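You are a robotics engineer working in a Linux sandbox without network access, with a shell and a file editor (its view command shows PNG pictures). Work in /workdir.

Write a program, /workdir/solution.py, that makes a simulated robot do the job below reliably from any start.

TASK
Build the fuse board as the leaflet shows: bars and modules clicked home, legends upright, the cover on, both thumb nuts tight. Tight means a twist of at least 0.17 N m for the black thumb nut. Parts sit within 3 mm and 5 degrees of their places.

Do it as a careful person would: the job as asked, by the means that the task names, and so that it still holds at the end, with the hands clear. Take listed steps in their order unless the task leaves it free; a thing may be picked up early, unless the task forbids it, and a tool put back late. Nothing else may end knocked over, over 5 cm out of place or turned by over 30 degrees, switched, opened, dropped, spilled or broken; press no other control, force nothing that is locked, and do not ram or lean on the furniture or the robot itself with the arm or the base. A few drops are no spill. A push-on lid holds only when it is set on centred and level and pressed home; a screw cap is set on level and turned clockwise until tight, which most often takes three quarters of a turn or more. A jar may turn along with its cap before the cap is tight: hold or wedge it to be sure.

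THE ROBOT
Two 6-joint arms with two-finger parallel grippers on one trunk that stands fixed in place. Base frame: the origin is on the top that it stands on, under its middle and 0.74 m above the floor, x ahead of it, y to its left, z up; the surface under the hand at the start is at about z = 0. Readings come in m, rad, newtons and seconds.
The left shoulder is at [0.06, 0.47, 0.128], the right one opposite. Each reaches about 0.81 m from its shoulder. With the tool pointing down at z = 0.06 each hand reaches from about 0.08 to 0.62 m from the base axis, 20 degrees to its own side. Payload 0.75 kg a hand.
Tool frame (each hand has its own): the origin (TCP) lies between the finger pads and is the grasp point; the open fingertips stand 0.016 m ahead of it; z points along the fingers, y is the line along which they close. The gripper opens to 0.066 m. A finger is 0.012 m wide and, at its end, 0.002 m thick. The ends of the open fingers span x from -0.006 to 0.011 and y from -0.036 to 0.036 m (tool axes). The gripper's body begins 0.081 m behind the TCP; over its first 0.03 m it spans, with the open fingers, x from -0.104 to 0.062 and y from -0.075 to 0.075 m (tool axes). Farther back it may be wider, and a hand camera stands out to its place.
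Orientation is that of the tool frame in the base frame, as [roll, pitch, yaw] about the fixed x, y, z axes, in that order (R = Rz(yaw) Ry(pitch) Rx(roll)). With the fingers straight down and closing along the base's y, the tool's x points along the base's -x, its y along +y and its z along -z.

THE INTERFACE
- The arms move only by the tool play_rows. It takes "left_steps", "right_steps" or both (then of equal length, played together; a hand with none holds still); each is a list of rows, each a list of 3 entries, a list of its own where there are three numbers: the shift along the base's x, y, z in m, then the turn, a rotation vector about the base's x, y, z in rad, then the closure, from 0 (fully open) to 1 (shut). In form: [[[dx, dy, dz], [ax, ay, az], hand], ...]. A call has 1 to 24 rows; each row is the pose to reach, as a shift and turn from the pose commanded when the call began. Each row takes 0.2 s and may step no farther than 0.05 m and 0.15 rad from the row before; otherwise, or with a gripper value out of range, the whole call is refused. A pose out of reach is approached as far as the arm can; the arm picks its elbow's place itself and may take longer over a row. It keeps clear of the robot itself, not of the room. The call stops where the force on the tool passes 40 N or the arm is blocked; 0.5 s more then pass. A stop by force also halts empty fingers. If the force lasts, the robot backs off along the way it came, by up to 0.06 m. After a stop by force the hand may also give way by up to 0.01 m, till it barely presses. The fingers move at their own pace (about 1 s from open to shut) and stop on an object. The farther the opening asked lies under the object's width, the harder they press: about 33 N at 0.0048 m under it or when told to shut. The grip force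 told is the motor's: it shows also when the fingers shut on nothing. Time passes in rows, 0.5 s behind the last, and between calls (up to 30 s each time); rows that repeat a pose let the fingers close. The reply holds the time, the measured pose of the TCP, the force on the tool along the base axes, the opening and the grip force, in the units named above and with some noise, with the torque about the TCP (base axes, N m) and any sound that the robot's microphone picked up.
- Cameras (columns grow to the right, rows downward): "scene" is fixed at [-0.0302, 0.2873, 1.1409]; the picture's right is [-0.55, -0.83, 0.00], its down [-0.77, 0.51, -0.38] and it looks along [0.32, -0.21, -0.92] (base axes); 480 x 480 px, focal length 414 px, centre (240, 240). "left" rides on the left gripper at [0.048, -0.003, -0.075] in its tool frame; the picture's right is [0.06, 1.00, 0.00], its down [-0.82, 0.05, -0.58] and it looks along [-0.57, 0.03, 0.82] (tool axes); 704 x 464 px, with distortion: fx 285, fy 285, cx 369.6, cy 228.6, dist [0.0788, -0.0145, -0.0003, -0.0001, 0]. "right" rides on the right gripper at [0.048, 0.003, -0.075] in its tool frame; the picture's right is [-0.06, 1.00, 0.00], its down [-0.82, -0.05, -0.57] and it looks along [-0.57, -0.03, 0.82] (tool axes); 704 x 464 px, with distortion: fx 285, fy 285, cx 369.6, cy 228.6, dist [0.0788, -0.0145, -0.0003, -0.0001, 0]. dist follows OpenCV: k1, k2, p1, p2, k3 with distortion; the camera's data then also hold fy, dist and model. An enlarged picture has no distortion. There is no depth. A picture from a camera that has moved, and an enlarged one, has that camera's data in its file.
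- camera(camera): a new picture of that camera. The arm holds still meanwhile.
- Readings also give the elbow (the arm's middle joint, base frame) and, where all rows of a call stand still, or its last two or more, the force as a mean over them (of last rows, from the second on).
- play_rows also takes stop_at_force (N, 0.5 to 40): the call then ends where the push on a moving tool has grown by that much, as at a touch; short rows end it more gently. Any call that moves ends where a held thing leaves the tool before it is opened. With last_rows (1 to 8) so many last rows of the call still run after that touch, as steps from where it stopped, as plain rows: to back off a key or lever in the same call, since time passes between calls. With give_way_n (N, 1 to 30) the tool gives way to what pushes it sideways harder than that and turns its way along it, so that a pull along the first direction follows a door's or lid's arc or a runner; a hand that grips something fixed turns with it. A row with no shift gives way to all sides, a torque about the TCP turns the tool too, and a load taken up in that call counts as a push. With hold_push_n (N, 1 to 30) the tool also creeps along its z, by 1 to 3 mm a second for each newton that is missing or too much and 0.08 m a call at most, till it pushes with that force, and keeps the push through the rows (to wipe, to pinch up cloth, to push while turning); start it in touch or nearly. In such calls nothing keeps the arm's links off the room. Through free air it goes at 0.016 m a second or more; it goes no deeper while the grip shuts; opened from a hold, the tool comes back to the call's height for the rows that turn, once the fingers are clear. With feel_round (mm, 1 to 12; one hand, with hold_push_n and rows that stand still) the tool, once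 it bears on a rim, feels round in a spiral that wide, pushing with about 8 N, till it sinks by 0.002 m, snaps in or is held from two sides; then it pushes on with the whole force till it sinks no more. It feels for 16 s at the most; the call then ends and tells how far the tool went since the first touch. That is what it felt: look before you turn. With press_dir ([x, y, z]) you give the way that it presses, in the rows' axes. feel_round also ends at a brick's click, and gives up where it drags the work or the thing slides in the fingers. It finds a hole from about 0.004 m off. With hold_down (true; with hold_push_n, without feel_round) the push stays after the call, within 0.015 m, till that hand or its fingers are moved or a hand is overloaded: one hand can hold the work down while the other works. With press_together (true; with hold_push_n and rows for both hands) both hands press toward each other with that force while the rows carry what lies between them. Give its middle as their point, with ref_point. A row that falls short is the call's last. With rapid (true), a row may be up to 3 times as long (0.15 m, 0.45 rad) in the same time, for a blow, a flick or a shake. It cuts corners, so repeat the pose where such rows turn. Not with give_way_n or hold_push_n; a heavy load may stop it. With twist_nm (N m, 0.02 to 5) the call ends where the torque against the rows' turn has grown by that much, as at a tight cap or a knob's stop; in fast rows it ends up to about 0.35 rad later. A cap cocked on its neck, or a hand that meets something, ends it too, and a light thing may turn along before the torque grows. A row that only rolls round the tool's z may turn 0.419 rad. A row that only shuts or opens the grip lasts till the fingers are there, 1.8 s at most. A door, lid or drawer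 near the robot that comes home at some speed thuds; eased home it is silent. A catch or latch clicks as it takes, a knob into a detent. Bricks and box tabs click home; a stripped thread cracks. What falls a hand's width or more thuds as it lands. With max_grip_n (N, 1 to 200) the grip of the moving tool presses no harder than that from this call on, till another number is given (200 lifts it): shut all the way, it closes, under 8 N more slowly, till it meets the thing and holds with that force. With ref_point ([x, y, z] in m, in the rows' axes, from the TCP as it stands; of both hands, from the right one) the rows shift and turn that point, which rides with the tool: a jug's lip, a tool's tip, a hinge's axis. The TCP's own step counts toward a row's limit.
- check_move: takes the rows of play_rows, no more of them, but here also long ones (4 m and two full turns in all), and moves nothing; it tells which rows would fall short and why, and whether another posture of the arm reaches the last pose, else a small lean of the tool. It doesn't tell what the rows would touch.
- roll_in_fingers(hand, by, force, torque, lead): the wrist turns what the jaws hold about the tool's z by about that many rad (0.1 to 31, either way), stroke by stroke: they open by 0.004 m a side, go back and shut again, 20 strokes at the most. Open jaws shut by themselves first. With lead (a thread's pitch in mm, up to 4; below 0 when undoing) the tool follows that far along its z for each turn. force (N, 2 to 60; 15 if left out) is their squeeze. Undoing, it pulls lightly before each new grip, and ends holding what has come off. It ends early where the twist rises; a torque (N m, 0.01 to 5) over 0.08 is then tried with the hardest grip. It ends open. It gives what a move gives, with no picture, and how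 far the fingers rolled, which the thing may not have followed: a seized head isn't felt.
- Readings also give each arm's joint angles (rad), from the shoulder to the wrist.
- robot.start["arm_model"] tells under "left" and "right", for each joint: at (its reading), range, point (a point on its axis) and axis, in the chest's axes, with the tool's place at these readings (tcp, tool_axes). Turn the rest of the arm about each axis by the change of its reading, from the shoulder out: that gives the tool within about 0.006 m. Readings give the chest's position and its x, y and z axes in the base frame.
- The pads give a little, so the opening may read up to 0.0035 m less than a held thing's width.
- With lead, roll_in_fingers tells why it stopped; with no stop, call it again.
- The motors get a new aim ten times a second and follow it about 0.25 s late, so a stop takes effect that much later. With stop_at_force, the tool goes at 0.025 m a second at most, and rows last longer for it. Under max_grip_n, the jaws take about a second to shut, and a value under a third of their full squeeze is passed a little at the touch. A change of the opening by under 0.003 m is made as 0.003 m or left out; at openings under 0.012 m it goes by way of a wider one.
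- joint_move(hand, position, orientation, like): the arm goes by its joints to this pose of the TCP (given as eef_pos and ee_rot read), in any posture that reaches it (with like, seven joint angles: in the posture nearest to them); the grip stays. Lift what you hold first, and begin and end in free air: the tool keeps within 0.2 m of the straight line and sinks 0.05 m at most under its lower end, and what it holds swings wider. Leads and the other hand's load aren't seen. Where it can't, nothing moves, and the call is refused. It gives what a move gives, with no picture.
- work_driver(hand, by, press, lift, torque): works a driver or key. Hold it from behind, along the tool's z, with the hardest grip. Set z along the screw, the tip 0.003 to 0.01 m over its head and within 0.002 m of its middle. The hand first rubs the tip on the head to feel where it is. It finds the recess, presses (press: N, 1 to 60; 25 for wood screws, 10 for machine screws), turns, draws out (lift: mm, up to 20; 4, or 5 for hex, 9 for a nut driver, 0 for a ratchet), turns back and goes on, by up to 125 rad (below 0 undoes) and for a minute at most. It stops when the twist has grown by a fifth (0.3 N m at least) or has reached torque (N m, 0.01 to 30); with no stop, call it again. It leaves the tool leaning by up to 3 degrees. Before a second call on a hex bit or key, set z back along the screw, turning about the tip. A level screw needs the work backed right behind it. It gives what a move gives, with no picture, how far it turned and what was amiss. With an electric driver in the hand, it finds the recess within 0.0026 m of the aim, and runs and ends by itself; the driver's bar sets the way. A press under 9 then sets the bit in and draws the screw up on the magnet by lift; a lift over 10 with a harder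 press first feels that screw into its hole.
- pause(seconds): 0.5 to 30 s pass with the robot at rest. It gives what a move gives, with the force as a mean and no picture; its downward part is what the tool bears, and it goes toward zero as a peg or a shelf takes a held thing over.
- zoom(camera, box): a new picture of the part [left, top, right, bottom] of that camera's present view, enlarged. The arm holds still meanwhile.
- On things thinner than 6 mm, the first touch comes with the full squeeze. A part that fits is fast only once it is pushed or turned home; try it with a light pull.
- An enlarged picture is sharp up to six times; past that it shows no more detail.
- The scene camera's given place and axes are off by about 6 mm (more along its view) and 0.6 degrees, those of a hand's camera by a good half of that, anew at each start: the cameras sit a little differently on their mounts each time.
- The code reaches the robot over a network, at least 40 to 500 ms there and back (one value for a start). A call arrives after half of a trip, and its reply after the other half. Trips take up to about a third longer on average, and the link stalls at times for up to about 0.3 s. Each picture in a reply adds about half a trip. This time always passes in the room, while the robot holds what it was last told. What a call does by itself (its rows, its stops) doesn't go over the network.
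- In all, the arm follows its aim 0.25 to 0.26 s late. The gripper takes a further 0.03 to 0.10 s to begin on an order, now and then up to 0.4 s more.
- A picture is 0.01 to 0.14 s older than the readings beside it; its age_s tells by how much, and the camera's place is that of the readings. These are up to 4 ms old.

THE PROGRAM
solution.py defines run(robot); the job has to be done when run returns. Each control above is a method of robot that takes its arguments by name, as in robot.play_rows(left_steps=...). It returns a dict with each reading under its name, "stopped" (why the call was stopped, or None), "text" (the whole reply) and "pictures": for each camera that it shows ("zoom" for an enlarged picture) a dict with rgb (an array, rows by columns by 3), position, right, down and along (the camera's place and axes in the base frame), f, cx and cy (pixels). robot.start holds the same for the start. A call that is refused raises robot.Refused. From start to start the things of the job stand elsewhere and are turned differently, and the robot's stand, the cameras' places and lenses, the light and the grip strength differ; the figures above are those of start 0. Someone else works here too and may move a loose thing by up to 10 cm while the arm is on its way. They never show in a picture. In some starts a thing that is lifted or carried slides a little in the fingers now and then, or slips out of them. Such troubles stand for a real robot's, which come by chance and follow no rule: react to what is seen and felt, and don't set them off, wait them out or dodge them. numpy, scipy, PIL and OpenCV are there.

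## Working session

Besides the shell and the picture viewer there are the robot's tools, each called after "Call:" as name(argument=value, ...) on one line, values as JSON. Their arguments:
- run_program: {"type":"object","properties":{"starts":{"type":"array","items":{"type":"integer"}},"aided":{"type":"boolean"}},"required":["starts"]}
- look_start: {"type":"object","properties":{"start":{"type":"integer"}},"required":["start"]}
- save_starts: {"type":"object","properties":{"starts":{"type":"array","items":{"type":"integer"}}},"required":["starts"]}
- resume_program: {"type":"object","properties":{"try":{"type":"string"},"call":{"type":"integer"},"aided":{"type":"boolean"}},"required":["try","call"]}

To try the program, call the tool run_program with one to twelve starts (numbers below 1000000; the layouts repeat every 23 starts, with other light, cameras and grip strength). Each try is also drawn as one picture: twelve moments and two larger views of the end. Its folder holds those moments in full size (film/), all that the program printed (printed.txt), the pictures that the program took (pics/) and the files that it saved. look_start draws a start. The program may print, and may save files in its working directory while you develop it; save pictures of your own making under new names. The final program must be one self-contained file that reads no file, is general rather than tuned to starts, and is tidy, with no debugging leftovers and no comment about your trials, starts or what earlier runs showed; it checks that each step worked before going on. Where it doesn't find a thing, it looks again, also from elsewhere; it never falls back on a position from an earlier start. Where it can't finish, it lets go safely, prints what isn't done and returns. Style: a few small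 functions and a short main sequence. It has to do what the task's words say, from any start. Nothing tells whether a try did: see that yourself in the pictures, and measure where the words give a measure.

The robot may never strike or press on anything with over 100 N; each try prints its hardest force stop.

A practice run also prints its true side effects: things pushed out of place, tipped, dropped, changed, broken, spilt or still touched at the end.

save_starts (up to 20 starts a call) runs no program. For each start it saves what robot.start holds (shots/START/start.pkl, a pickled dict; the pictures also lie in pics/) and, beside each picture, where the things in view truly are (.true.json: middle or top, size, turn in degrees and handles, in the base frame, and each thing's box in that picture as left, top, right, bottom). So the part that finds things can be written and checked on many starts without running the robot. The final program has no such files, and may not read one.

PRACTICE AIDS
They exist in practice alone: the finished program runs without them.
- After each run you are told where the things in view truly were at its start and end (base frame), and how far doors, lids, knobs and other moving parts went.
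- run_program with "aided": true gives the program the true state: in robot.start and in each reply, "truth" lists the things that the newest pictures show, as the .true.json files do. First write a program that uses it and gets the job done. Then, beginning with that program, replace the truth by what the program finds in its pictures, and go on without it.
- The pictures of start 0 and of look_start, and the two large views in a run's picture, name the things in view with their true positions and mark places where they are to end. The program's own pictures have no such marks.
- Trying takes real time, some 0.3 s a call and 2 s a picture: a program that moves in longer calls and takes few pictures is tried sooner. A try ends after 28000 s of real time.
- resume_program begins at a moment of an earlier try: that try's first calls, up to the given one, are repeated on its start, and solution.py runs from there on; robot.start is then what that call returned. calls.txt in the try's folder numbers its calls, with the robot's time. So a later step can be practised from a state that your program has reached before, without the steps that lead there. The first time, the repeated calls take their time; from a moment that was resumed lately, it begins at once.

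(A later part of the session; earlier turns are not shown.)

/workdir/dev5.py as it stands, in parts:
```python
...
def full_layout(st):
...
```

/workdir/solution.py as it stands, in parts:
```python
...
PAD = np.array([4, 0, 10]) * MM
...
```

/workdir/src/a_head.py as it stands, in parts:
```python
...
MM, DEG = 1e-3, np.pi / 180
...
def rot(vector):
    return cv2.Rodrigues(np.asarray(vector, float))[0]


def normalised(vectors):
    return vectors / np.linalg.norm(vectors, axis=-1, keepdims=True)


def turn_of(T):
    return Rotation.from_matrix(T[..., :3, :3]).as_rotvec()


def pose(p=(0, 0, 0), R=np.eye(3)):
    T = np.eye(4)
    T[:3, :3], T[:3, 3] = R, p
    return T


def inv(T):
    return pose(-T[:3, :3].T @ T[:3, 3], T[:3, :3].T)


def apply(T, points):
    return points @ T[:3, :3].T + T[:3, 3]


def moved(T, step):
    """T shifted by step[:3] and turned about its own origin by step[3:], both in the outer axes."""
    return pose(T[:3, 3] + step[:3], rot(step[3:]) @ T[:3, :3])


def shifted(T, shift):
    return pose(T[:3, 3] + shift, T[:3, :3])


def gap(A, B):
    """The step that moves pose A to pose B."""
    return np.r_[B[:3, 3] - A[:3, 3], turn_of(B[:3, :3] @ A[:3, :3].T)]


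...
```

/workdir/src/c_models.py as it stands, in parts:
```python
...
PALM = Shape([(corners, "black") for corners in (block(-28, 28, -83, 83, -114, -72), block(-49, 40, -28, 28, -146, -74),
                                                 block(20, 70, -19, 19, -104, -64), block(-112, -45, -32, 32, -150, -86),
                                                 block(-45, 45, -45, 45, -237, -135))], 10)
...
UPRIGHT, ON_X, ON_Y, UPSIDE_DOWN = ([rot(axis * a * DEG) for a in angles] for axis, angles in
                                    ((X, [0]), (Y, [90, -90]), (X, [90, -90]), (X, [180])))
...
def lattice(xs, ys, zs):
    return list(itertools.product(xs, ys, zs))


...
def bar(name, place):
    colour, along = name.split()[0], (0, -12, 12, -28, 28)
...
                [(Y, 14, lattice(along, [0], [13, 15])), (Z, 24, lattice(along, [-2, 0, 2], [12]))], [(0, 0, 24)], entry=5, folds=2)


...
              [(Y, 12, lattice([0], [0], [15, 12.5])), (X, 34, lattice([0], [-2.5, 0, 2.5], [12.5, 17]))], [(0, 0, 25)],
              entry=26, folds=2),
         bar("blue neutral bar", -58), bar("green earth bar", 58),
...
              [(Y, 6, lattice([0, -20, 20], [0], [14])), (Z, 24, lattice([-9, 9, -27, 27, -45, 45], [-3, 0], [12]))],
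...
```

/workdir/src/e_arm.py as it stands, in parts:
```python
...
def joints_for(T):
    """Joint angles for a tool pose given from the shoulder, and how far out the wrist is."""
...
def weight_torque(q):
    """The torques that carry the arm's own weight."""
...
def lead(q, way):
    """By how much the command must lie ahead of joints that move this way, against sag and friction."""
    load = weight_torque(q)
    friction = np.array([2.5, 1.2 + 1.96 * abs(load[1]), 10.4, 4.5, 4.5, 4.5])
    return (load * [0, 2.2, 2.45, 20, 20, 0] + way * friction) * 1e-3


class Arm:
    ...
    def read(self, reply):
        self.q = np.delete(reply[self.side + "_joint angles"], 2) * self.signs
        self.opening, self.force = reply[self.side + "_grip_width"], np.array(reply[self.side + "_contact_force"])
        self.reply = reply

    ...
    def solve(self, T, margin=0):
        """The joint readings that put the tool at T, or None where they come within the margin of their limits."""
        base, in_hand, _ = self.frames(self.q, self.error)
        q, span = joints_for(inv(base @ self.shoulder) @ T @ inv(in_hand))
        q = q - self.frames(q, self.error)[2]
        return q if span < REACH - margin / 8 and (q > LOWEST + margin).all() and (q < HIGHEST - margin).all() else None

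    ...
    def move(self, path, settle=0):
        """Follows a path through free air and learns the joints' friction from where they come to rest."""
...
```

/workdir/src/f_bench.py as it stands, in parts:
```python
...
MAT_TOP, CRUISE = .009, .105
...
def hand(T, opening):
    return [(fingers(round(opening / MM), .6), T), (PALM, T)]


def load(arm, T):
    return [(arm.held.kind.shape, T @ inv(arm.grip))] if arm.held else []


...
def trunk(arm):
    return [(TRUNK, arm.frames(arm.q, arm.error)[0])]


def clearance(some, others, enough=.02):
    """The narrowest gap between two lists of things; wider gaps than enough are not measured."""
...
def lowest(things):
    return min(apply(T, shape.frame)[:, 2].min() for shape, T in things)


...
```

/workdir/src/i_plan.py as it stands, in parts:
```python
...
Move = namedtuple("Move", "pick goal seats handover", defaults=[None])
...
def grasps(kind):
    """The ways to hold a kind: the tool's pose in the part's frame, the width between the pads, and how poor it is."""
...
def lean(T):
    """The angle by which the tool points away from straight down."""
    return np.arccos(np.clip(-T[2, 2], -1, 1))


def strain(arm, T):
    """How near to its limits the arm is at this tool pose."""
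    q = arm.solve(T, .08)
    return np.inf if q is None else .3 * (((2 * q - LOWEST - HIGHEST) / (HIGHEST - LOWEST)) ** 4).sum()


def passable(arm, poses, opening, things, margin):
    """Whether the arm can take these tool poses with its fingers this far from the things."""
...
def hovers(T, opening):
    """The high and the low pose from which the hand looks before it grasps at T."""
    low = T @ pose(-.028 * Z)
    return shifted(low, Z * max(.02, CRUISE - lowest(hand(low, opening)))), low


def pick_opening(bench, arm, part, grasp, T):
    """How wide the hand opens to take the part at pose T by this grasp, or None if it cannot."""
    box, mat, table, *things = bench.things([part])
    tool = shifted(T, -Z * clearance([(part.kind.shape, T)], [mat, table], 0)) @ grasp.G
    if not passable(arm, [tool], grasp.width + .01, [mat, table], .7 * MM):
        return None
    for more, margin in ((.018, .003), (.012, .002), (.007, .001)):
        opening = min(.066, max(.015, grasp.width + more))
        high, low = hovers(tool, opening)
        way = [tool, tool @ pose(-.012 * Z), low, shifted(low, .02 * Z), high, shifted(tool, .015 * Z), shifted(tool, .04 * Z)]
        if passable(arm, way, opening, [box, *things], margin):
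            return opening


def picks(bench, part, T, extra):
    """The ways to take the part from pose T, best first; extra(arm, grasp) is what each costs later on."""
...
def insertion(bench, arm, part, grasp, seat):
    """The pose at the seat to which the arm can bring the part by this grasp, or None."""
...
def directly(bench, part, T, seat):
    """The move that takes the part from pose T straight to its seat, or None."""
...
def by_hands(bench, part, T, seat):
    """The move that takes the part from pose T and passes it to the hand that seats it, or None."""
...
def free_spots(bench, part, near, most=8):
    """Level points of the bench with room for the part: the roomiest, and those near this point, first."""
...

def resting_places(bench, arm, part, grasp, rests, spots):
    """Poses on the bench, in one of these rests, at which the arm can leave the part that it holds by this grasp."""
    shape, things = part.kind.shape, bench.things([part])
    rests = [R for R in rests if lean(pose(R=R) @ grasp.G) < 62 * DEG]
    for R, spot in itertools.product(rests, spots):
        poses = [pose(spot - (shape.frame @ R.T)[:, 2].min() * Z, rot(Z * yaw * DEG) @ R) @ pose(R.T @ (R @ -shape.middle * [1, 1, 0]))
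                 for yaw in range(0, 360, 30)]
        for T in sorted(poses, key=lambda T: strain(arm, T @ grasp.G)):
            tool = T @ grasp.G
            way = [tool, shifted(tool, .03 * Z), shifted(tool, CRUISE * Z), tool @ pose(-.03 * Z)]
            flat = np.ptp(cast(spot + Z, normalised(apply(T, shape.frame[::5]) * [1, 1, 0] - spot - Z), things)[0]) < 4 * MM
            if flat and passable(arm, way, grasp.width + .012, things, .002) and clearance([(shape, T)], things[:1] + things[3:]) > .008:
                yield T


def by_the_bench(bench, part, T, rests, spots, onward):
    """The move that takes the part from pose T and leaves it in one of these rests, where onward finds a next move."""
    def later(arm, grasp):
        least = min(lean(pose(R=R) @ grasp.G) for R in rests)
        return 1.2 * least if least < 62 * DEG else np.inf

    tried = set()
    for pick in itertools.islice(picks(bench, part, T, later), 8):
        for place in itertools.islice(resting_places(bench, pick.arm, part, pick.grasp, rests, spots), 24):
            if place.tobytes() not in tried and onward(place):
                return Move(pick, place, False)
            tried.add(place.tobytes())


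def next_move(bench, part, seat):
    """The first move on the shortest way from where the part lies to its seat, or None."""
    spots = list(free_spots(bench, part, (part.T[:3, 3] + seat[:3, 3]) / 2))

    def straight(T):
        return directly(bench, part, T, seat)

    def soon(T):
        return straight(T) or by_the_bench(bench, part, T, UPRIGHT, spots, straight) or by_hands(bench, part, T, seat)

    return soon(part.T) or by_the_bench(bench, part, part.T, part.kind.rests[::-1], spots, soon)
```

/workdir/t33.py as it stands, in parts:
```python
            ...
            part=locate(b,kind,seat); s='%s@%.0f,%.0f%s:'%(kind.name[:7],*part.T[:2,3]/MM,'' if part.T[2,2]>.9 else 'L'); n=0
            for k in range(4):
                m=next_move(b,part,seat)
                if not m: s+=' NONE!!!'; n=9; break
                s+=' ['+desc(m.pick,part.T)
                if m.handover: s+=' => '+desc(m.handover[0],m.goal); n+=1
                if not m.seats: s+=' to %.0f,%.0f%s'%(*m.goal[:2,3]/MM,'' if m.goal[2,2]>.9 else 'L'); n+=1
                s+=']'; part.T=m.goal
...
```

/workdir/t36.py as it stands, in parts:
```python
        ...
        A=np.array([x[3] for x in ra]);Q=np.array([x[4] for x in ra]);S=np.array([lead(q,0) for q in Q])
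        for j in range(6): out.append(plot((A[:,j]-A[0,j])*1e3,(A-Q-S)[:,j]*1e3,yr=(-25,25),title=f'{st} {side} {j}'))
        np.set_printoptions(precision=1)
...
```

```bash
cd /workdir && python - <<'E'
p='src/c_models.py'; s=open(p).read()
s=s.replace("(Z, 24, lattice(along, [-2, 0, 2], [12]))","(Z, 24, lattice(along, [-4, -2, 2, 4], [12]))")
s=s.replace("lattice([0], [-2.5, 0, 2.5], [12.5, 17])","lattice([0], [0, -2.5, 2.5, -4.5, 4.5], [12.5, 17])")
open(p,'w').write(s)
p='src/i_plan.py'; s=open(p).read()
s=s.replace('''    return shifted(low, Z * max(.02, CRUISE - lowest(hand(low, opening)))), low
''','''    up = Z - .6 * T[:3, 2] * [1, 1, 0]
    return shifted(low, up * max(.02, CRUISE - lowest(hand(low, opening)))), low
''').replace("low, shifted(low, .02 * Z), high,","low, moved(low, gap(low, high) / 3), high,")
a=s.index('def resting_places(')
s=s[:a]+'''def resting_places(bench, arm, part, grasp, rests, spots):
    """Poses on the bench, in one of these rests, at which the arm can leave the part that it holds by this grasp."""
    shape, things, options = part.kind.shape, bench.things([part]), []
    rests = [R for R in rests if lean(pose(R=R) @ grasp.G) < 62 * DEG]
    for R, spot in itertools.product(rests, spots):
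        foot = pose(-R @ shape.middle * [1, 1, 0] - (shape.frame @ R[2]).min() * Z, R)
        poses = [pose(spot, rot(Z * yaw * DEG)) @ foot for yaw in range(0, 360, 30)]
        options += enumerate(sorted(poses, key=lambda T: strain(arm, T @ grasp.G)))
    for _, T in sorted(options, key=lambda option: option[0]):
        tool = T @ grasp.G
        way = [tool, shifted(tool, .03 * Z), shifted(tool, CRUISE * Z), tool @ pose(-.03 * Z)]
        if (passable(arm, way, min(.066, grasp.width + .012), things, .002) and clearance([(shape, T)], things[1:3]) > -MM
                and clearance([(shape, T)], things[:1] + things[3:]) > .008):
            yield T


def by_the_bench(bench, part, T, rests, spots, onward):
    """The move that takes the part from pose T and leaves it in one of these rests, where onward finds a next move."""
    def later(arm, grasp):
        least = min(lean(pose(R=R) @ grasp.G) for R in rests)
        return 1.2 * least if least < 62 * DEG else np.inf

    moves = (Move(pick, place, False) for pick in itertools.islice(picks(bench, part, T, later), 5)
             for place in itertools.islice(resting_places(bench, pick.arm, part, pick.grasp, rests, spots), 20))
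    return next((move for move in itertools.islice(moves, 30) if onward(move.goal)), None)


def next_move(bench, part, seat):
    """The first move on the shortest way from where the part lies to its seat, or None."""
    spots = list(free_spots(bench, part, (part.T[:3, 3] + seat[:3, 3]) / 2))

    def straight(T):
        return directly(bench, part, T, seat)

    def soon(T):
        return straight(T) or by_the_bench(bench, part, T, UPRIGHT, spots, straight) or by_hands(bench, part, T, seat)

    return soon(part.T) or by_the_bench(bench, part, part.T, part.kind.rests[::-1], spots, soon)


def pushes(bench, part, way):
    """Arms and tool poses from which the shut fingertips can shove the part by this shift."""
    shape, things = part.kind.shape, bench.things([part])
    start = apply(part.T, shape.middle) * [1, 1, 0] + Z * (lowest([(shape, part.T)]) + .004)
    poses = [pose(start, rot(tilt) @ rot(Z * yaw * DEG) @ rot(Y * np.pi)) @ pose([-.004, 0, -.015]) for yaw in range(0, 360, 30)
             for tilt in [0 * Z] + [rot(Z * a * DEG) @ X * size for a in range(0, 360, 45) for size in (.3, .6)]]
    options = sorted(((lean(T) + strain(arm, T), arm, T) for arm in bench.arms for T in poses), key=lambda option: option[0])
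    for cost, arm, T in options:
        behind = (shifted(T, -normalised(way) * back) for back in np.arange(.008, shape.radius + .03, .003) if cost < np.inf)
        T = next((T for T in behind if clearance(hand(T, 0), [(shape, part.T)], .002) >= .002), None)
        if T is not None and passable(arm, [T, shifted(T, way / 2), shifted(T, way), *hovers(T, 0)], 0, things, MM):
            yield arm, T


def next_shove(bench, part):
    """The arm, its pose and the shift by which a part that cannot be taken is shoved to where it can, or None."""
    shape, things, options = part.kind.shape, bench.things([part]), []
    for heading, length in itertools.product(range(0, 360, 20), (.02, .04)):
        way = rot(Z * heading * DEG) @ X * length
        halfway, after = ([(shape, shifted(part.T, way * share + .003 * Z))] for share in (.5, 1))
        if clearance(halfway + after, things, 0) >= 0:
            room = clearance(after, things[:1] + things[3:], .04) - .2 * np.linalg.norm(after[0][1][:2, 3] - [.3, .03])
            options.append((room + any(picks(bench, part, shifted(part.T, way), lambda arm, grasp: 0)), way))
    for _, way in sorted(options, key=lambda option: -option[0]):
        for arm, T in pushes(bench, part, way):
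            return arm, T, way
'''
open(p,'w').write(s)
s=open('t33.py').read()
s=s.replace("if not m: s+=' NONE!!!'; n=9; break","""if not m:
                    w=next_shove(b,part); n+=5
                    if not w: s+=' NONE!!!'; break
                    s+=' SHOVE %s %.0f %s'%(w[0].side[0],lean(w[1])/DEG,(w[2][:2]/MM).round()); part.T=shifted(part.T,w[2]); continue""").replace("range(4)","range(6)")
open('t33.py','w').write(s)
E
export OMP_NUM_THREADS=1 N=2; (timeout 570 python t33.py 0 1 2 3 4 5 6 7 8 10 11 > /tmp/a.txt 2>&1 & timeout 570 python t33.py 12 13 14 15 16 17 18 19 20 21 22 > /tmp/b.txt 2>&1; wait); cat /tmp/a.txt /tmp/b.txt
```

```text
0 11s 
1 23s 
   green e@444,97L: SHOVE l 17 [ 20. -35.] [l 15/90 w24 o42 -28,4,12 => r 0/0 w14 o30 28,0,13] 14s
2 15s 
3 27s 
   green e@421,-28L: SHOVE r 17 [ 7. 39.] [l 10/90 w24 o31 28,4,12 => r 0/0 w14 o30 -28,0,13] 17s
4 107s 
   busbar@274,-418L: SHOVE r 0 [-40.   0.] SHOVE r 0 [-40.   0.] SHOVE r 0 [-20.   0.] SHOVE r 0 [-20.   0.] SHOVE r 0 [-19.   7.] SHOVE r 0 [-20.   0.] 55s
   thumb n@431,-1: SHOVE r 17 [-3. 20.] SHOVE l 17 [-3. 20.] NONE!!! 41s
5 13s 
6 31s 
   red mai@173,57L: SHOVE l 17 [-20. -35.] SHOVE r 0 [-31.  26.] SHOVE l 0 [  7. -39.] SHOVE r 0 [-3. 20.] SHOVE r 17 [ 3. 20.] SHOVE l 0 [ -3. -20.] 24s
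7 18s 
8 26s 
   white t@418,-183L: SHOVE r 0 [-10.  17.] [r 0/90 w45 o57 7,0,60 to 314,-200L] [r 30/60 w45 o57 0,0,60 to 460,-68] [r 10/10 w45 o63 7,0,58] 5s
10 26s 
   grommet@536,300L: [l 5/80 w34 o41 0,4,12 to 441,234L] [l 0/90 w34 o52 0,4,12 => r 10/10 w12 o28 0,0,15] 11s
   white t@373,-140L: SHOVE r 17 [38. 14.] [r 0/90 w45 o52 7,0,60 to 246,-152L] [r 30/60 w45 o52 0,0,60 to 124,36] [l 0/0 w45 o63 0,0,58] 6s
11 26s 
   red mai@193,-136L: SHOVE r 17 [-38.  14.] [r 10/80 w45 o63 0,0,60 to 105,33L] [r 30/60 w45 o63 0,0,58 to 120,-40] [l 0/0 w36 o54 0,0,55] 4s
12 30s 
   busbar@448,-227: SHOVE r 0 [ 20. -35.] [r 0/0 w6 o24 20,0,14] 7s
13 22s 
   green e@444,17L: SHOVE l 17 [  3. -20.] [l 21/90 w24 o31 -28,4,12 => r 0/0 w14 o30 12,0,13] 15s
```

```bash
cd /workdir && export OMP_NUM_THREADS=1; cat /tmp/b.txt | tail -3; python t34.py 6:red 11:red 10:white 12:busbar 4:busbar | cut -c1-420; python - <<'E'
from dev5 import *
for st,n in ((6,'red'),(4,'busb'),(4,'thumb'),(14,'grommet'),(14,'blue n'),(14,'green e')):
    for p in full_layout(st).parts:
        if p.kind.name.startswith(n): print(st,n,(p.T[:3,3]/MM).round(),p.T[:3,:3].round(2).ravel())
E
```

```text
   busbar@448,-227: SHOVE r 0 [ 20. -35.] [r 0/0 w6 o24 20,0,14] 7s
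13 22s 
   green e@444,17L: SHOVE l 17 [  3. -20.] [l 21/90 w24 o31 -28,4,12 => r 0/0 w14 o30 12,0,13] 15s
6:red [173.  57.  25.] picks 0 [(('l', 0, 'trunk'), 37), (('r', 0, 'trunk'), 37), (('r', 0, 'palm', 'table'), 1), (('l', 0, 'palm', 'table'), 1)]
    []
11:red [ 193. -136.   27.] picks 0 [('ok', 9), (('r', 0, 'fing', 'purple breaker', 0.001), 9)]
    []
10:white [ 373. -140.   26.] picks 0 [('ok', 38), (('r', 0, 'fing', 'green breaker', 0.001), 38)]
    []
12:busbar [ 448. -227.    9.] picks 0 [('ok', 55), (('r', 0, 'fing', 'green breaker', 0.001), 27), (('r', 0, 'fing', 'blue breaker', 0.001), 23)]
    []
4:busbar [ 274. -418.    8.] picks 0 [(('r', 0, 'fing', 'mat', 0.0007), 131), (('r', 0, 'fing', 'table', 0.0007), 63), ('ok', 2), (('r', 0, 'fing', 'blue breaker', 0.001), 2)]
    []
6 red [173.  57.  25.] [-0.11 -0.51 -0.85  0.03  0.85 -0.52  0.99 -0.08 -0.08]
4 busb [ 274. -418.    8.] [ 0.99  0.08 -0.1  -0.11  0.15 -0.98 -0.06  0.99  0.16]
4 thumb [434. 182.   9.] [-0.02 -1.    0.    1.   -0.02  0.   -0.    0.    1.  ]
4 thumb [431.  -1.   9.] [-0.59 -0.81 -0.    0.81 -0.59 -0.    0.   -0.    1.  ]
14 grommet [446. 299.   9.] [ 0.18  0.98 -0.   -0.98  0.18  0.    0.   -0.    1.  ]
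14 grommet [425. 414.   9.] [ 0.14 -0.99  0.    0.99  0.14 -0.    0.    0.    1.  ]
14 grommet [508. 447.   9.] [ 0.96 -0.28 -0.    0.28  0.96  0.    0.   -0.    1.  ]
14 grommet [474. 248.   9.] [ 0. -1. -0.  1.  0.  0. -0. -0.  1.]
14 blue n [473. 160.  18.] [-0.01 -0.13 -0.99 -1.   -0.02  0.02 -0.02  0.99 -0.13]
14 green e [424.  43.  16.] [-0.45 -0.    0.89  0.89  0.    0.45 -0.    1.    0.  ]
```

```bash
cd /workdir && export OMP_NUM_THREADS=1; (timeout -s INT 100 python -m cProfile -o /tmp/p.prof t33.py 14 2>&1 | tail -22 | grep -v "^    " | cut -c1-150) & python - <<'E'
from dev5 import *
b=full_layout(6); part=[p for p in b.parts if p.kind.name.startswith('red')][0]
for arm in b.arms:
  print(arm.error[14:18])
  for g in grasps(part.kind):
    T=part.T@g.G
    if lean(T)<12*DEG and g.cost<.001: print(arm.side,(T[:3,3]/MM).round(),T[:3,0],arm.solve(T,.08),joints_for(inv(arm.shoulder)@T)[0],clearance([(PALM,T)],trunk(arm)))
E
wait
```

```text
[-0. -0. -0.  0.]
[-0.01 -0.   -0.    0.  ]
  File "/workdir/src/i_plan.py", line 194, in straight
  File "/workdir/src/i_plan.py", line 111, in directly
  File "/workdir/src/i_plan.py", line 101, in insertion
  File "/workdir/src/i_plan.py", line 101, in <genexpr>
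  File "/workdir/src/i_plan.py", line 40, in passable
  File "/workdir/src/f_bench.py", line 56, in clearance
  File "/workdir/src/b_shape.py", line 49, in outside
KeyboardInterrupt
```

```bash
cd /workdir && export OMP_NUM_THREADS=1; python - <<'E'
from dev5 import *
b=full_layout(6); part=[p for p in b.parts if p.kind.name.startswith('red')][0]
for arm in b.arms:
  for g in grasps(part.kind):
    T=part.T@g.G
    if lean(T)<12*DEG and abs(apply(g.G,PAD)[0])<.001: print(arm.side,(T[:3,3]/MM).round(),T[:3,0],arm.solve(T,.08) is not None,joints_for(inv(arm.shoulder)@T)[0],round(clearance([(PALM,T)],trunk(arm)),4))
b=full_layout(14); print(b.box[:3,3],turn_of(b.box)/DEG)
kind=KINDS[0]
for p in b.parts[:]:
    if p.kind is kind and not hasattr(b,'x'): b.x=p
for S in kind.seats:
    for arm in b.arms:
        print(S[0,3],arm.side,sorted({(round(g.width/MM),round(lean(g.G)/DEG)) for g in grasps(kind) if insertion(b,arm,b.x,g,b.box@S) is not None}))
E
```

```text
left [117.  24.  30.] [0.85 0.52 0.08] True [-1.49  0.43  1.65  0.12  1.03  1.04] -0.0276
right [117.  24.  30.] [0.85 0.52 0.08] True [ 1.5   0.62  1.33 -0.12  1.22 -2.14] -0.0265
[0.3  0.04 0.01] [  0.   0. -90.]
-0.09 left [(12, 0), (12, 10), (12, 20), (12, 30)]
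-0.09 right []
-0.03 left []
-0.03 right []
0.03 left [(12, 10), (12, 20), (12, 30)]
0.03 right [(12, 20), (12, 30)]
0.09 left [(12, 30)]
0.09 right [(12, 0), (12, 10), (12, 20)]
```

```bash
cd /workdir && cat > t35.py <<'E'
from dev5 import *
R=[[] for _ in range(6)]
for f in glob.glob('runs/01[35]_*/moves.pkl'):
  for m in pickle.load(open(f,'rb')):
    if 'aims' in m and len(m['aims'])>=3 and len(m['aims'])!=8 and np.linalg.norm(m['force'])<14:
        A=m['aims']; sag=lead(m['q'],0); fr=lead(m['q'],1)-sag; dq=m['q']-m['q0']
        for j in range(6):
            if dq[j]*m['way'][j]>.006:
                v=abs(A[-1][j]-A[-3][j])
                R[j].append((m['way'][j],(A[-1]-m['q']-sag)[j]*1e3,fr[j]*1e3,v*1e3,weight_torque(m['q'])[j]))
for j in range(6):
    r=np.array(R[j])
    for nm,k in (('slow',r[:,3]<12),('mid',(r[:,3]>=12)&(r[:,3]<40)),('fast',r[:,3]>=40)):
        x=r[k]; A=np.c_[x[:,0]*x[:,2],np.ones(len(x))]; c=np.linalg.lstsq(A,x[:,1],rcond=None)[0]
        print(j,nm,len(x),c,(x[:,1]-A@c).std().round(1),end=' | ')
    print()
E
OMP_NUM_THREADS=1 python t35.py
```

```text
0 slow 114 [ 0.75 -0.32] 3.1 | 0 mid 79 [ 0.66 -0.16] 2.2 | 0 fast 182 [0.3  0.28] 3.6 | 
1 slow 118 [ 0.71 -1.63] 2.9 | 1 mid 141 [ 0.84 -1.53] 3.9 | 1 fast 173 [ 0.87 -1.97] 5.3 | 
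2 slow 120 [0.43 2.39] 6.6 | 2 mid 133 [0.62 1.15] 4.9 | 2 fast 198 [0.72 1.1 ] 8.3 | 
3 slow 180 [0.49 0.58] 2.8 | 3 mid 160 [0.43 0.29] 2.7 | 3 fast 34 [0.3  2.33] 2.4 | 
4 slow 211 [ 0.34 -0.85] 5.0 | 4 mid 174 [ 0.84 -0.3 ] 4.9 | 4 fast 74 [0.83 0.65] 3.4 | 
5 slow 84 [ 0.5  -0.14] 3.5 | 5 mid 50 [ 0.76 -0.96] 4.3 | 5 fast 269 [0.65 0.11] 3.9 | 
```

```bash
cd /workdir; ls; wc -l src/*; cat build.sh; cat src/a_head.py src/b_shape.py src/c_models.py
```

```text
boxcams.pkl
boxcams2.pkl
boxcams3.pkl
build.sh
cal9.pkl
cols.pkl
dev1.py
dev2.py
dev3.py
dev4.py
dev5.py
exp.py
explib.py
lg.sh
models0.py
par.pkl
par4.pkl
par5.pkl
parts0.pkl
pics
runs
sheet.py
shots
solution.py
src
start0
t1.py
t10.py
t11.py
t12.py
t13.py
t14.py
t15.py
t16.py
t17.py
t18.py
t2.py
t20.py
t21.py
t22.py
t23.py
t24.py
t25.py
t26.py
t27.py
t28.py
t29.py
t3.py
t30.py
t31.py
t32.py
t33.py
t34.py
t35.py
t36.py
t37.py
t38.py
t39.py
t4.py
t40.py
t41.py
t5.py
t6.py
t7.py
t8.py
t9.py
tools.py
v
vis0.py
x_dev.py
x_fric.py
x_main1.py
x_survey.py
   71 src/a_head.py
   78 src/b_shape.py
  137 src/c_models.py
  152 src/d_vision.py
  209 src/e_arm.py
  113 src/f_bench.py
  241 src/g_find.py
  208 src/h_look.py
  227 src/i_plan.py
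  172 src/j_work.py
 1608 total
#!/bin/bash
# usage: build.sh [extra dev files...]
cd /workdir; cat src/[a-y]_*.py "$@" > solution.py; python -c "import ast;ast.parse(open('/workdir/solution.py').read())" && wc -l solution.py
"""Builds the fuse board: grommets, bars, busbar, modules, cover and thumb nuts.

Every thing has a model of convex pieces whose edges are fitted to the pictures. The box is the
yardstick: the arms and the cameras are calibrated against it, and each part is steered by sight.
"""
import itertools
from collections import namedtuple
from functools import lru_cache

import cv2
import numpy as np
from scipy.ndimage import gaussian_filter1d
from scipy.spatial import ConvexHull
from scipy.spatial.transform import Rotation

MM, DEG = 1e-3, np.pi / 180
X, Y, Z = np.eye(3)


# ---------------------------------------------------------------- poses

def rot(vector):
    return cv2.Rodrigues(np.asarray(vector, float))[0]


def normalised(vectors):
    return vectors / np.linalg.norm(vectors, axis=-1, keepdims=True)


def turn_of(T):
    return Rotation.from_matrix(T[..., :3, :3]).as_rotvec()


def pose(p=(0, 0, 0), R=np.eye(3)):
    T = np.eye(4)
    T[:3, :3], T[:3, 3] = R, p
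    return T


def inv(T):
    return pose(-T[:3, :3].T @ T[:3, 3], T[:3, :3].T)


def apply(T, points):
    return points @ T[:3, :3].T + T[:3, 3]


def moved(T, step):
    """T shifted by step[:3] and turned about its own origin by step[3:], both in the outer axes."""
    return pose(T[:3, 3] + step[:3], rot(step[3:]) @ T[:3, :3])


def shifted(T, shift):
    return pose(T[:3, 3] + shift, T[:3, :3])


def gap(A, B):
    """The step that moves pose A to pose B."""
    return np.r_[B[:3, 3] - A[:3, 3], turn_of(B[:3, :3] @ A[:3, :3].T)]


def apart(A, B):
    """Distance and angle between two poses."""
    return np.linalg.norm(gap(A, B).reshape(2, 3), axis=1)


def spread(shift_mm, turn_deg, axes=np.eye(3)):
    """Covariance of a pose from its standard deviations along and about the given axes."""
    A = np.kron(np.eye(2), axes[:3, :3]) * np.r_[np.ones(3) * shift_mm * MM, np.ones(3) * turn_deg * DEG]
    return A @ A.T


# ---------------------------------------------------------------- models

# Colours as logarithms against the box's white: brightness, red over blue, green over both.
TO_TINT = np.array([[1, 1, 1], [3, 0, -3], [-2, 4, -2]]).T / 3
COLOURS = dict(white=(.03, 0, 0), mat=(-.84, -.12, .12), wood=(-.24, .32, .06), black=(-1.26, -.04, -.02),
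               shell=(-.3, -.03, .01), blue=(-.72, -1.03, -.09), green=(-.85, -.2, .88), red=(-.65, 1.08, -.63),
               yellow=(-.5, 1.36, .67), purple=(-.68, -.29, -.68), orange=(-.75, 1.13, .02), copper=(-1.1, 1, -.05),
               brass=(-.67, .66, .2), grey=(-.42, -.05, 0), hole=(-1.9, -.04, 0), screw=(-.97, -.02, 0),
               steel=(-.54, -.04, 0), paper=(-.2, .07, 0), unknown=(0, 0, 0))
PAINT, TINTS = {name: k for k, name in enumerate(COLOURS)}, np.array(list(COLOURS.values()))


class Shape:
    """Convex pieces, given as (corners in mm, colour), with points along their edges.

    An edge between faces whose normals agree better than crease shows only as a silhouette.
    """

    def __init__(self, pieces, step=3, crease=.85):
        self.crease = crease
        self.corners = [np.asarray(c, float) * MM for c, _ in pieces]
        self.paint = np.array([PAINT[colour] for _, colour in pieces])
        planes, edges = [], []
        for k, corners in enumerate(self.corners):
            hull = ConvexHull(corners)
            eq = hull.equations
            planes.append(eq[np.unique(eq.round(5) + 0., axis=0, return_index=True)[1]])
            for (i, m), j in np.ndenumerate(hull.neighbors):
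                if j > i and eq[i, :3] @ eq[j, :3] < .9999:
                    ia, ib = np.delete(hull.simplices[i], m)
                    a, b = corners[ia], corners[ib]
                    n = max(1, round(np.linalg.norm(b - a) / step / MM))
                    edges += [[*(a + (b - a) * t), *(b - a) / n, *eq[i, :3], *eq[j, :3], k, ia, ib, t]
                              for t in (np.arange(n) + .5) / n]
        self.planes, self.first = np.vstack(planes), np.cumsum([0] + [len(p) for p in planes[:-1]])
        edges = np.array(edges)
        P, n1, n2 = edges[:, :3], edges[:, 6:9], edges[:, 9:12]
        a, b, c = (self.paint_at(P + n * .1 * MM) for n in (2 * n1 - n2, 2 * n2 - n1, n1 + n2))
        flush = (c < 0) & (np.maximum(a, b) == self.paint[edges[:, 12].astype(int)])
        self.edges = edges[~flush & (np.minimum(a, b) < 0)]
        every = np.vstack(self.corners)
        self.frame = np.vstack([every, self.edges[:, :3]])
        self.low, self.high = every.min(0), every.max(0)
        self.middle, self.radius = (self.low + self.high) / 2, np.linalg.norm(self.high - self.low) / 2

    def outside(self, points):
        """How far the points lie outside each piece."""
        return np.maximum.reduceat(points @ self.planes[:, :3].T + self.planes[:, 3], self.first, axis=1)

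    def paint_at(self, points):
        d = self.outside(points)
        return np.where(d.min(1) < 0, self.paint[d.argmin(1)], -1)

    def cast(self, origin, rays):
        """Distance along each ray to the shape, and the paint that it meets."""
        slope = (self.planes[:, :3] @ rays.T).astype(np.float32) + np.float32(1e-12)
        t = -(self.planes[:, :3] @ origin + self.planes[:, 3]).astype(np.float32)[:, None] / slope
        enter = np.maximum.reduceat(np.where(slope < 0, t, 0), self.first)
        enter[enter >= np.minimum.reduceat(np.where(slope > 0, t, np.inf), self.first)] = np.inf
        return enter.min(0), self.paint[enter.argmin(0)]



@lru_cache(None)
def surface(shape, count):
    """About so many points spread evenly over the shape: place, normal and paint; and the area of each."""
    hulls = [ConvexHull(corners) for corners in shape.corners]
    faces = np.vstack([hull.points[hull.simplices] for hull in hulls])
    normals = np.vstack([hull.equations[:, :3] for hull in hulls])
    paints = np.repeat(shape.paint, [len(hull.simplices) for hull in hulls])
    areas = np.cumsum(np.linalg.norm(np.cross(faces[:, 1] - faces[:, 0], faces[:, 2] - faces[:, 0]), axis=1) / 2)
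    k = np.arange(count) + .5
    face = np.searchsorted(areas, k * areas[-1] / count)
    s, t = np.sqrt(k * .7549 % 1), k * .5698 % 1
    P = np.einsum("kc,kcx->kx", np.c_[1 - s, s * (1 - t), s * t], faces[face])
    bare = np.all([shape.paint_at(P + normals[face] * out * MM) < 0 for out in (.1, 5)], axis=0)
    return P[bare], normals[face][bare], paints[face][bare], areas[-1] / count

def block(x0, x1, y0, y1, z0, z1):
    return np.array(list(itertools.product((x0, x1), (y0, y1), (z0, z1))), float)


def disc(x, y, radius, z0, z1, sides=12):
    turns = np.arange(sides) * 2 * np.pi / sides
    return np.array([[x + radius * np.cos(a), y + radius * np.sin(a), z] for a in turns for z in (z0, z1)])


def loft(*sections):
    """The corners of a piece with the given level sections, each as x0, x1, y0, y1, z."""
    return np.array([[x, y, z] for x0, x1, y0, y1, z in sections for x in (x0, x1) for y in (y0, y1)], float)


def mirrored(axis, *pieces):
    return [(corners * (1 - flip * axis), colour) for corners, colour in pieces for flip in (0, 2)]


def socket(x, colour):
    walls = mirrored(Y, (loft((-41.5, 41.5, 7.5, 10.5, 4), (-41.5, 41.5, 7.5, 10.5, 7.5), (-41.5, 41.5, 9, 10.5, 9)), colour))
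    walls += mirrored(X, (loft((38.5, 41.5, -10.5, 10.5, 4), (38.5, 41.5, -10.5, 10.5, 7.5), (40, 41.5, -10.5, 10.5, 9)), colour))
    return [(corners + [x, 61, 0], colour) for corners, _ in walls]


def box_shape():
    jaws = mirrored(Y, (loft((80, 90.6, 3.6, 6.6, 4), (80, 90.6, 3.6, 6.6, 14.5), (80, 90.6, 5.1, 6.6, 16)), "black"))
    clip = jaws + [(loft((90.6, 94.6, -6.6, 6.6, 4), (90.6, 94.6, -6.6, 6.6, 14.5), (92.1, 94.6, -6.6, 6.6, 16)), "black")]
    half = [(block(132, 135, -92, 92, 4, 30), "white"), (block(43.1, 76.9, 92, 95, 8, 30), "white"),
            (block(103.1, 135, 92, 95, 8, 30), "white"), (disc(112, -70, 5, 4, 61.5), "white"),
            (disc(112, -70, 3, 61.5, 75), "steel"), *((corners - 52 * Y, colour) for corners, colour in clip),
            (loft((108.5, 118, -16, 16, 16), (108.5, 118, -16, 16, 27), (111, 118, -16, 16, 29)), "black"),
            *mirrored(Y, (block(112.6, 146.5, 95.9, 106.5, 0, 7), "wood"), (block(135.9, 146.5, 72.6, 95.9, 0, 7), "wood"))]
    return Shape([(block(-135, 135, -95, 95, 0, 4), "white"), (block(-135, 135, -95, -92, 4, 30), "white"),
                  (block(-135, 135, 92, 95, 4, 8), "white"), (block(-16.9, 16.9, 92, 95, 8, 30), "white"),
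                  (block(-119.6, 119.6, -11.5, 11.5, 4, 14), "steel"),
                  *mirrored(Y, (block(-119.6, 119.6, 11.5, 17.5, 15, 16), "steel")),
                  *mirrored(X, *half), *socket(-58, "blue"), *socket(58, "green")])


def module_shape(colour, ways):
    w, lever = 9 * ways - .25, 9 * ways - 2.6
    pieces = [(block(-w, w, -41, 41, 5, 49), "shell"), (block(-w, w, -22.5, 22.5, 49, 67), colour),
              *mirrored(Y, (loft((1.5 - w, w - 1.5, 19.5, 41, 0), (-w, w, 18, 41, 1.5), (-w, w, 18, 41, 5)), "shell"))]
    if colour != "grey":
        pieces += [(block(-lever, lever, -14, -7, 67, 75.5), "shell" if colour == "black" else "black")]
        pieces += [(disc(x, y, 3.5, 49, 49.2, 8), "screw") for x in ((0,), (-9, 9))[ways - 1] for y in (-32, 32)]
    return Shape(pieces)


def bar_shape(colour):
    return Shape([(loft((-37, 37, -6, 6, 0), (-38, 38, -7, 7, 1), (-38, 38, -7, 7, 16)), colour),
                  (block(-34, 34, -4.2, 4.2, 16, 24), "brass")])


@lru_cache(None)
def fingers(opening, grow):
    """Both fingers in the tool frame, this many mm apart and larger by a margin that grows away from the tips."""
    def piece(more, *sections):
        return loft(*((x0 - more, x1 + more, y0, y1 + more, z) for x0, x1, y0, y1, z in sections)) + opening / 2 * Y
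    return Shape(mirrored(Y, (piece(grow, (-1, 9.3, 0, 1.3, 16 + grow / 2), (-9.7, 15, 2, 15.4, -14)), "black"),
                          (piece(2 * grow, (-9.7, 15, 2, 15.4, -14), (-22, 21, 4, 27, -40)), "black"),
                          (piece(3 * grow, (-24, 26, 4, 27, -40), (-28, 30, 5, 30, -54), (-22, 22, 5, 30, -80)), "black")))


FINGERTIPS = Shape([(corners / MM, "black") for corners in fingers(66, 0).corners[:2]], 1, crease=-1)
PALM = Shape([(corners, "black") for corners in (block(-28, 28, -83, 83, -114, -72), block(-49, 40, -28, 28, -146, -74),
                                                 block(20, 70, -19, 19, -104, -64), block(-112, -45, -32, 32, -150, -86),
                                                 block(-45, 45, -45, 45, -237, -135))], 10)
ARM_LINKS = Shape([(block(-35, 95, -45, 45, 0, 335), "black")], 25), Shape([(block(0, 330, -40, 40, -35, 35), "black")], 25)
BOX = box_shape()
MAT = Shape([(block(-450, 450, -120, 210, -9, -.3), "wood"), (block(-444, 444, -114, 204, -.3, 0), "mat")], 10)
TABLE = Shape([(block(-900, 700, -400, 500, -30, -9), "wood")], 500)
LEAFLET = Shape([(loft((-212, 212, 220, 400, -9), (-212, 212, 358, 364, 256)), "paper")], 500)
TRUNK = Shape([(disc(0, 0, 52, 0, 70), "black"), (disc(0, 0, 30, 0, 900), "black"),
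               *mirrored(Y, (disc(60, 470, 125, 0, 30), "black"), (disc(60, 470, 65, 0, 170), "black"))], 500)
GROMMET = Shape([*mirrored(Y, (loft((-17, 17, 3, 6, 0), (-17, 17, 2, 6, 2), (-17, 17, 2, 6, 25)), "black")),
                 (block(-12.5, 12.5, -2, 2, 4, 24.5), "hole"), (block(-12.5, 12.5, -2, 2, 24.5, 25), "black")], 2)
BUSBAR = Shape([(block(-90, 90, -3, 3, 0, 24), "orange"),
                *((block(x - 2.8, x + 2.8, 3, 22, 0, 1.5), "copper") for x in range(-72, 73, 18))])
COVER = Shape([*mirrored(Y, (block(-135, 135, 92, 95, 0, 32), "white"), (block(-135, 135, 23, 95, 32, 35), "white"),
                         (block(-112, 112, 23, 26, 35, 47.5), "white")),
               *mirrored(X, (block(132, 135, -92, 92, 0, 32), "white"), (block(109, 135, -23, 23, 32, 35), "white"),
                         (block(109, 112, -23, 23, 35, 47.5), "white"), (disc(112, -70, 4.2, 35, 35.2), "hole"))])
NUT = Shape([(disc(0, 0, 12.6, 4, 16), "black"), (disc(0, 0, 8, 0, 4), "black"), (disc(0, 0, 3.3, 16, 16.2), "hole")], 2)


UPRIGHT, ON_X, ON_Y, UPSIDE_DOWN = ([rot(axis * a * DEG) for a in angles] for axis, angles in
                                    ((X, [0]), (Y, [90, -90]), (X, [90, -90]), (X, [180])))


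class Kind:
    """A kind of part; lengths are given in mm.

    key: its telling colour; rests: the ways it likes to lie; seats: its places in the box;
    pinches: the axis, width and points of each way to hold it; buttons: where a fingertip presses it home;
    entry: how far over its seat it first touches; slant: how far aside it keeps on the way there, by height;
    folds: how often it looks the same in a full turn.
    """

    def __init__(self, name, shape, key, rests, seats=(), pinches=(), buttons=(), entry=0, slant=0, folds=1):
        self.name, self.shape, self.key, self.rests, self.pinches = name, shape, PAINT[key], rests, pinches
        self.seats = [pose(np.array(seat) * MM) for seat in seats]
        self.buttons, self.entry, self.way_in, self.folds = np.array(buttons) * MM, entry * MM, Z + slant * X, folds


def lattice(xs, ys, zs):
    return list(itertools.product(xs, ys, zs))


def module(name, ways, *places):
    colour, aside = name.split()[0].replace("white", "shell"), (0, -3.5 * ways, 3.5 * ways)
    pinches = [(Y, 45, lattice(aside, [0], [57.5, 60])), (X, 18 * ways - .5, [(0, 0, 55), *lattice([0], [-28, 0, 28], [35])])]
    return Kind(name, module_shape(colour, ways), colour, UPRIGHT + ON_X, [(x, 0, 11) for x in places], pinches,
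                [(0, 4, 67)], entry=5, slant=.06, folds=1 + (colour == "grey"))


def bar(name, place):
    colour, along = name.split()[0], (0, -12, 12, -28, 28)
    return Kind(name, bar_shape(colour), colour, UPRIGHT + ON_Y[:1], [(place, 61, 4)],
                [(Y, 14, lattice(along, [0], [13, 15])), (Z, 24, lattice(along, [-4, -2, 2, 4], [12]))], [(0, 0, 24)], entry=5, folds=2)


BOX_KIND = Kind("box", BOX, "white", UPRIGHT)
COVER_KIND = Kind("cover", COVER, "white", UPRIGHT, [(0, 0, 30)], [(Y, 52, lattice([0, -15, 15], [0], [42.5]))], entry=16)
NUT_KIND = Kind("thumb nut", NUT, "black", UPRIGHT, [(-112, -70, 65), (112, -70, 65)],
                [(rot(Z * a * DEG) @ X, 25, [(0, 0, 10)]) for a in range(0, 180, 30)], entry=10, folds=12)
KINDS = [Kind("grommet", GROMMET, "black", UPRIGHT + ON_Y[:1], [(x, 93.5, 4) for x in (-90, -30, 30, 90)],
              [(Y, 12, lattice([0], [0], [15, 12.5])), (X, 34, lattice([0], [0, -2.5, 2.5, -4.5, 4.5], [12.5, 17]))], [(0, 0, 25)],
              entry=26, folds=2),
         bar("blue neutral bar", -58), bar("green earth bar", 58),
         Kind("busbar", BUSBAR, "orange", UPRIGHT + ON_Y, [(0, -52, 4)],
              [(Y, 6, lattice([0, -20, 20], [0], [14])), (Z, 24, lattice([-9, 9, -27, 27, -45, 45], [-3, 0], [12]))],
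              [(-75, 0, 24), (75, 0, 24)], entry=12),
         module("red main switch", 2, -90), module("white trip switch", 2, -54), module("black breaker", 1, -27),
         module("purple breaker", 1, -9, 9), module("yellow breaker", 1, 27), module("blue breaker", 1, 45, 63),
         module("green breaker", 1, 81), module("grey blank", 1, 99), COVER_KIND, NUT_KIND]
```

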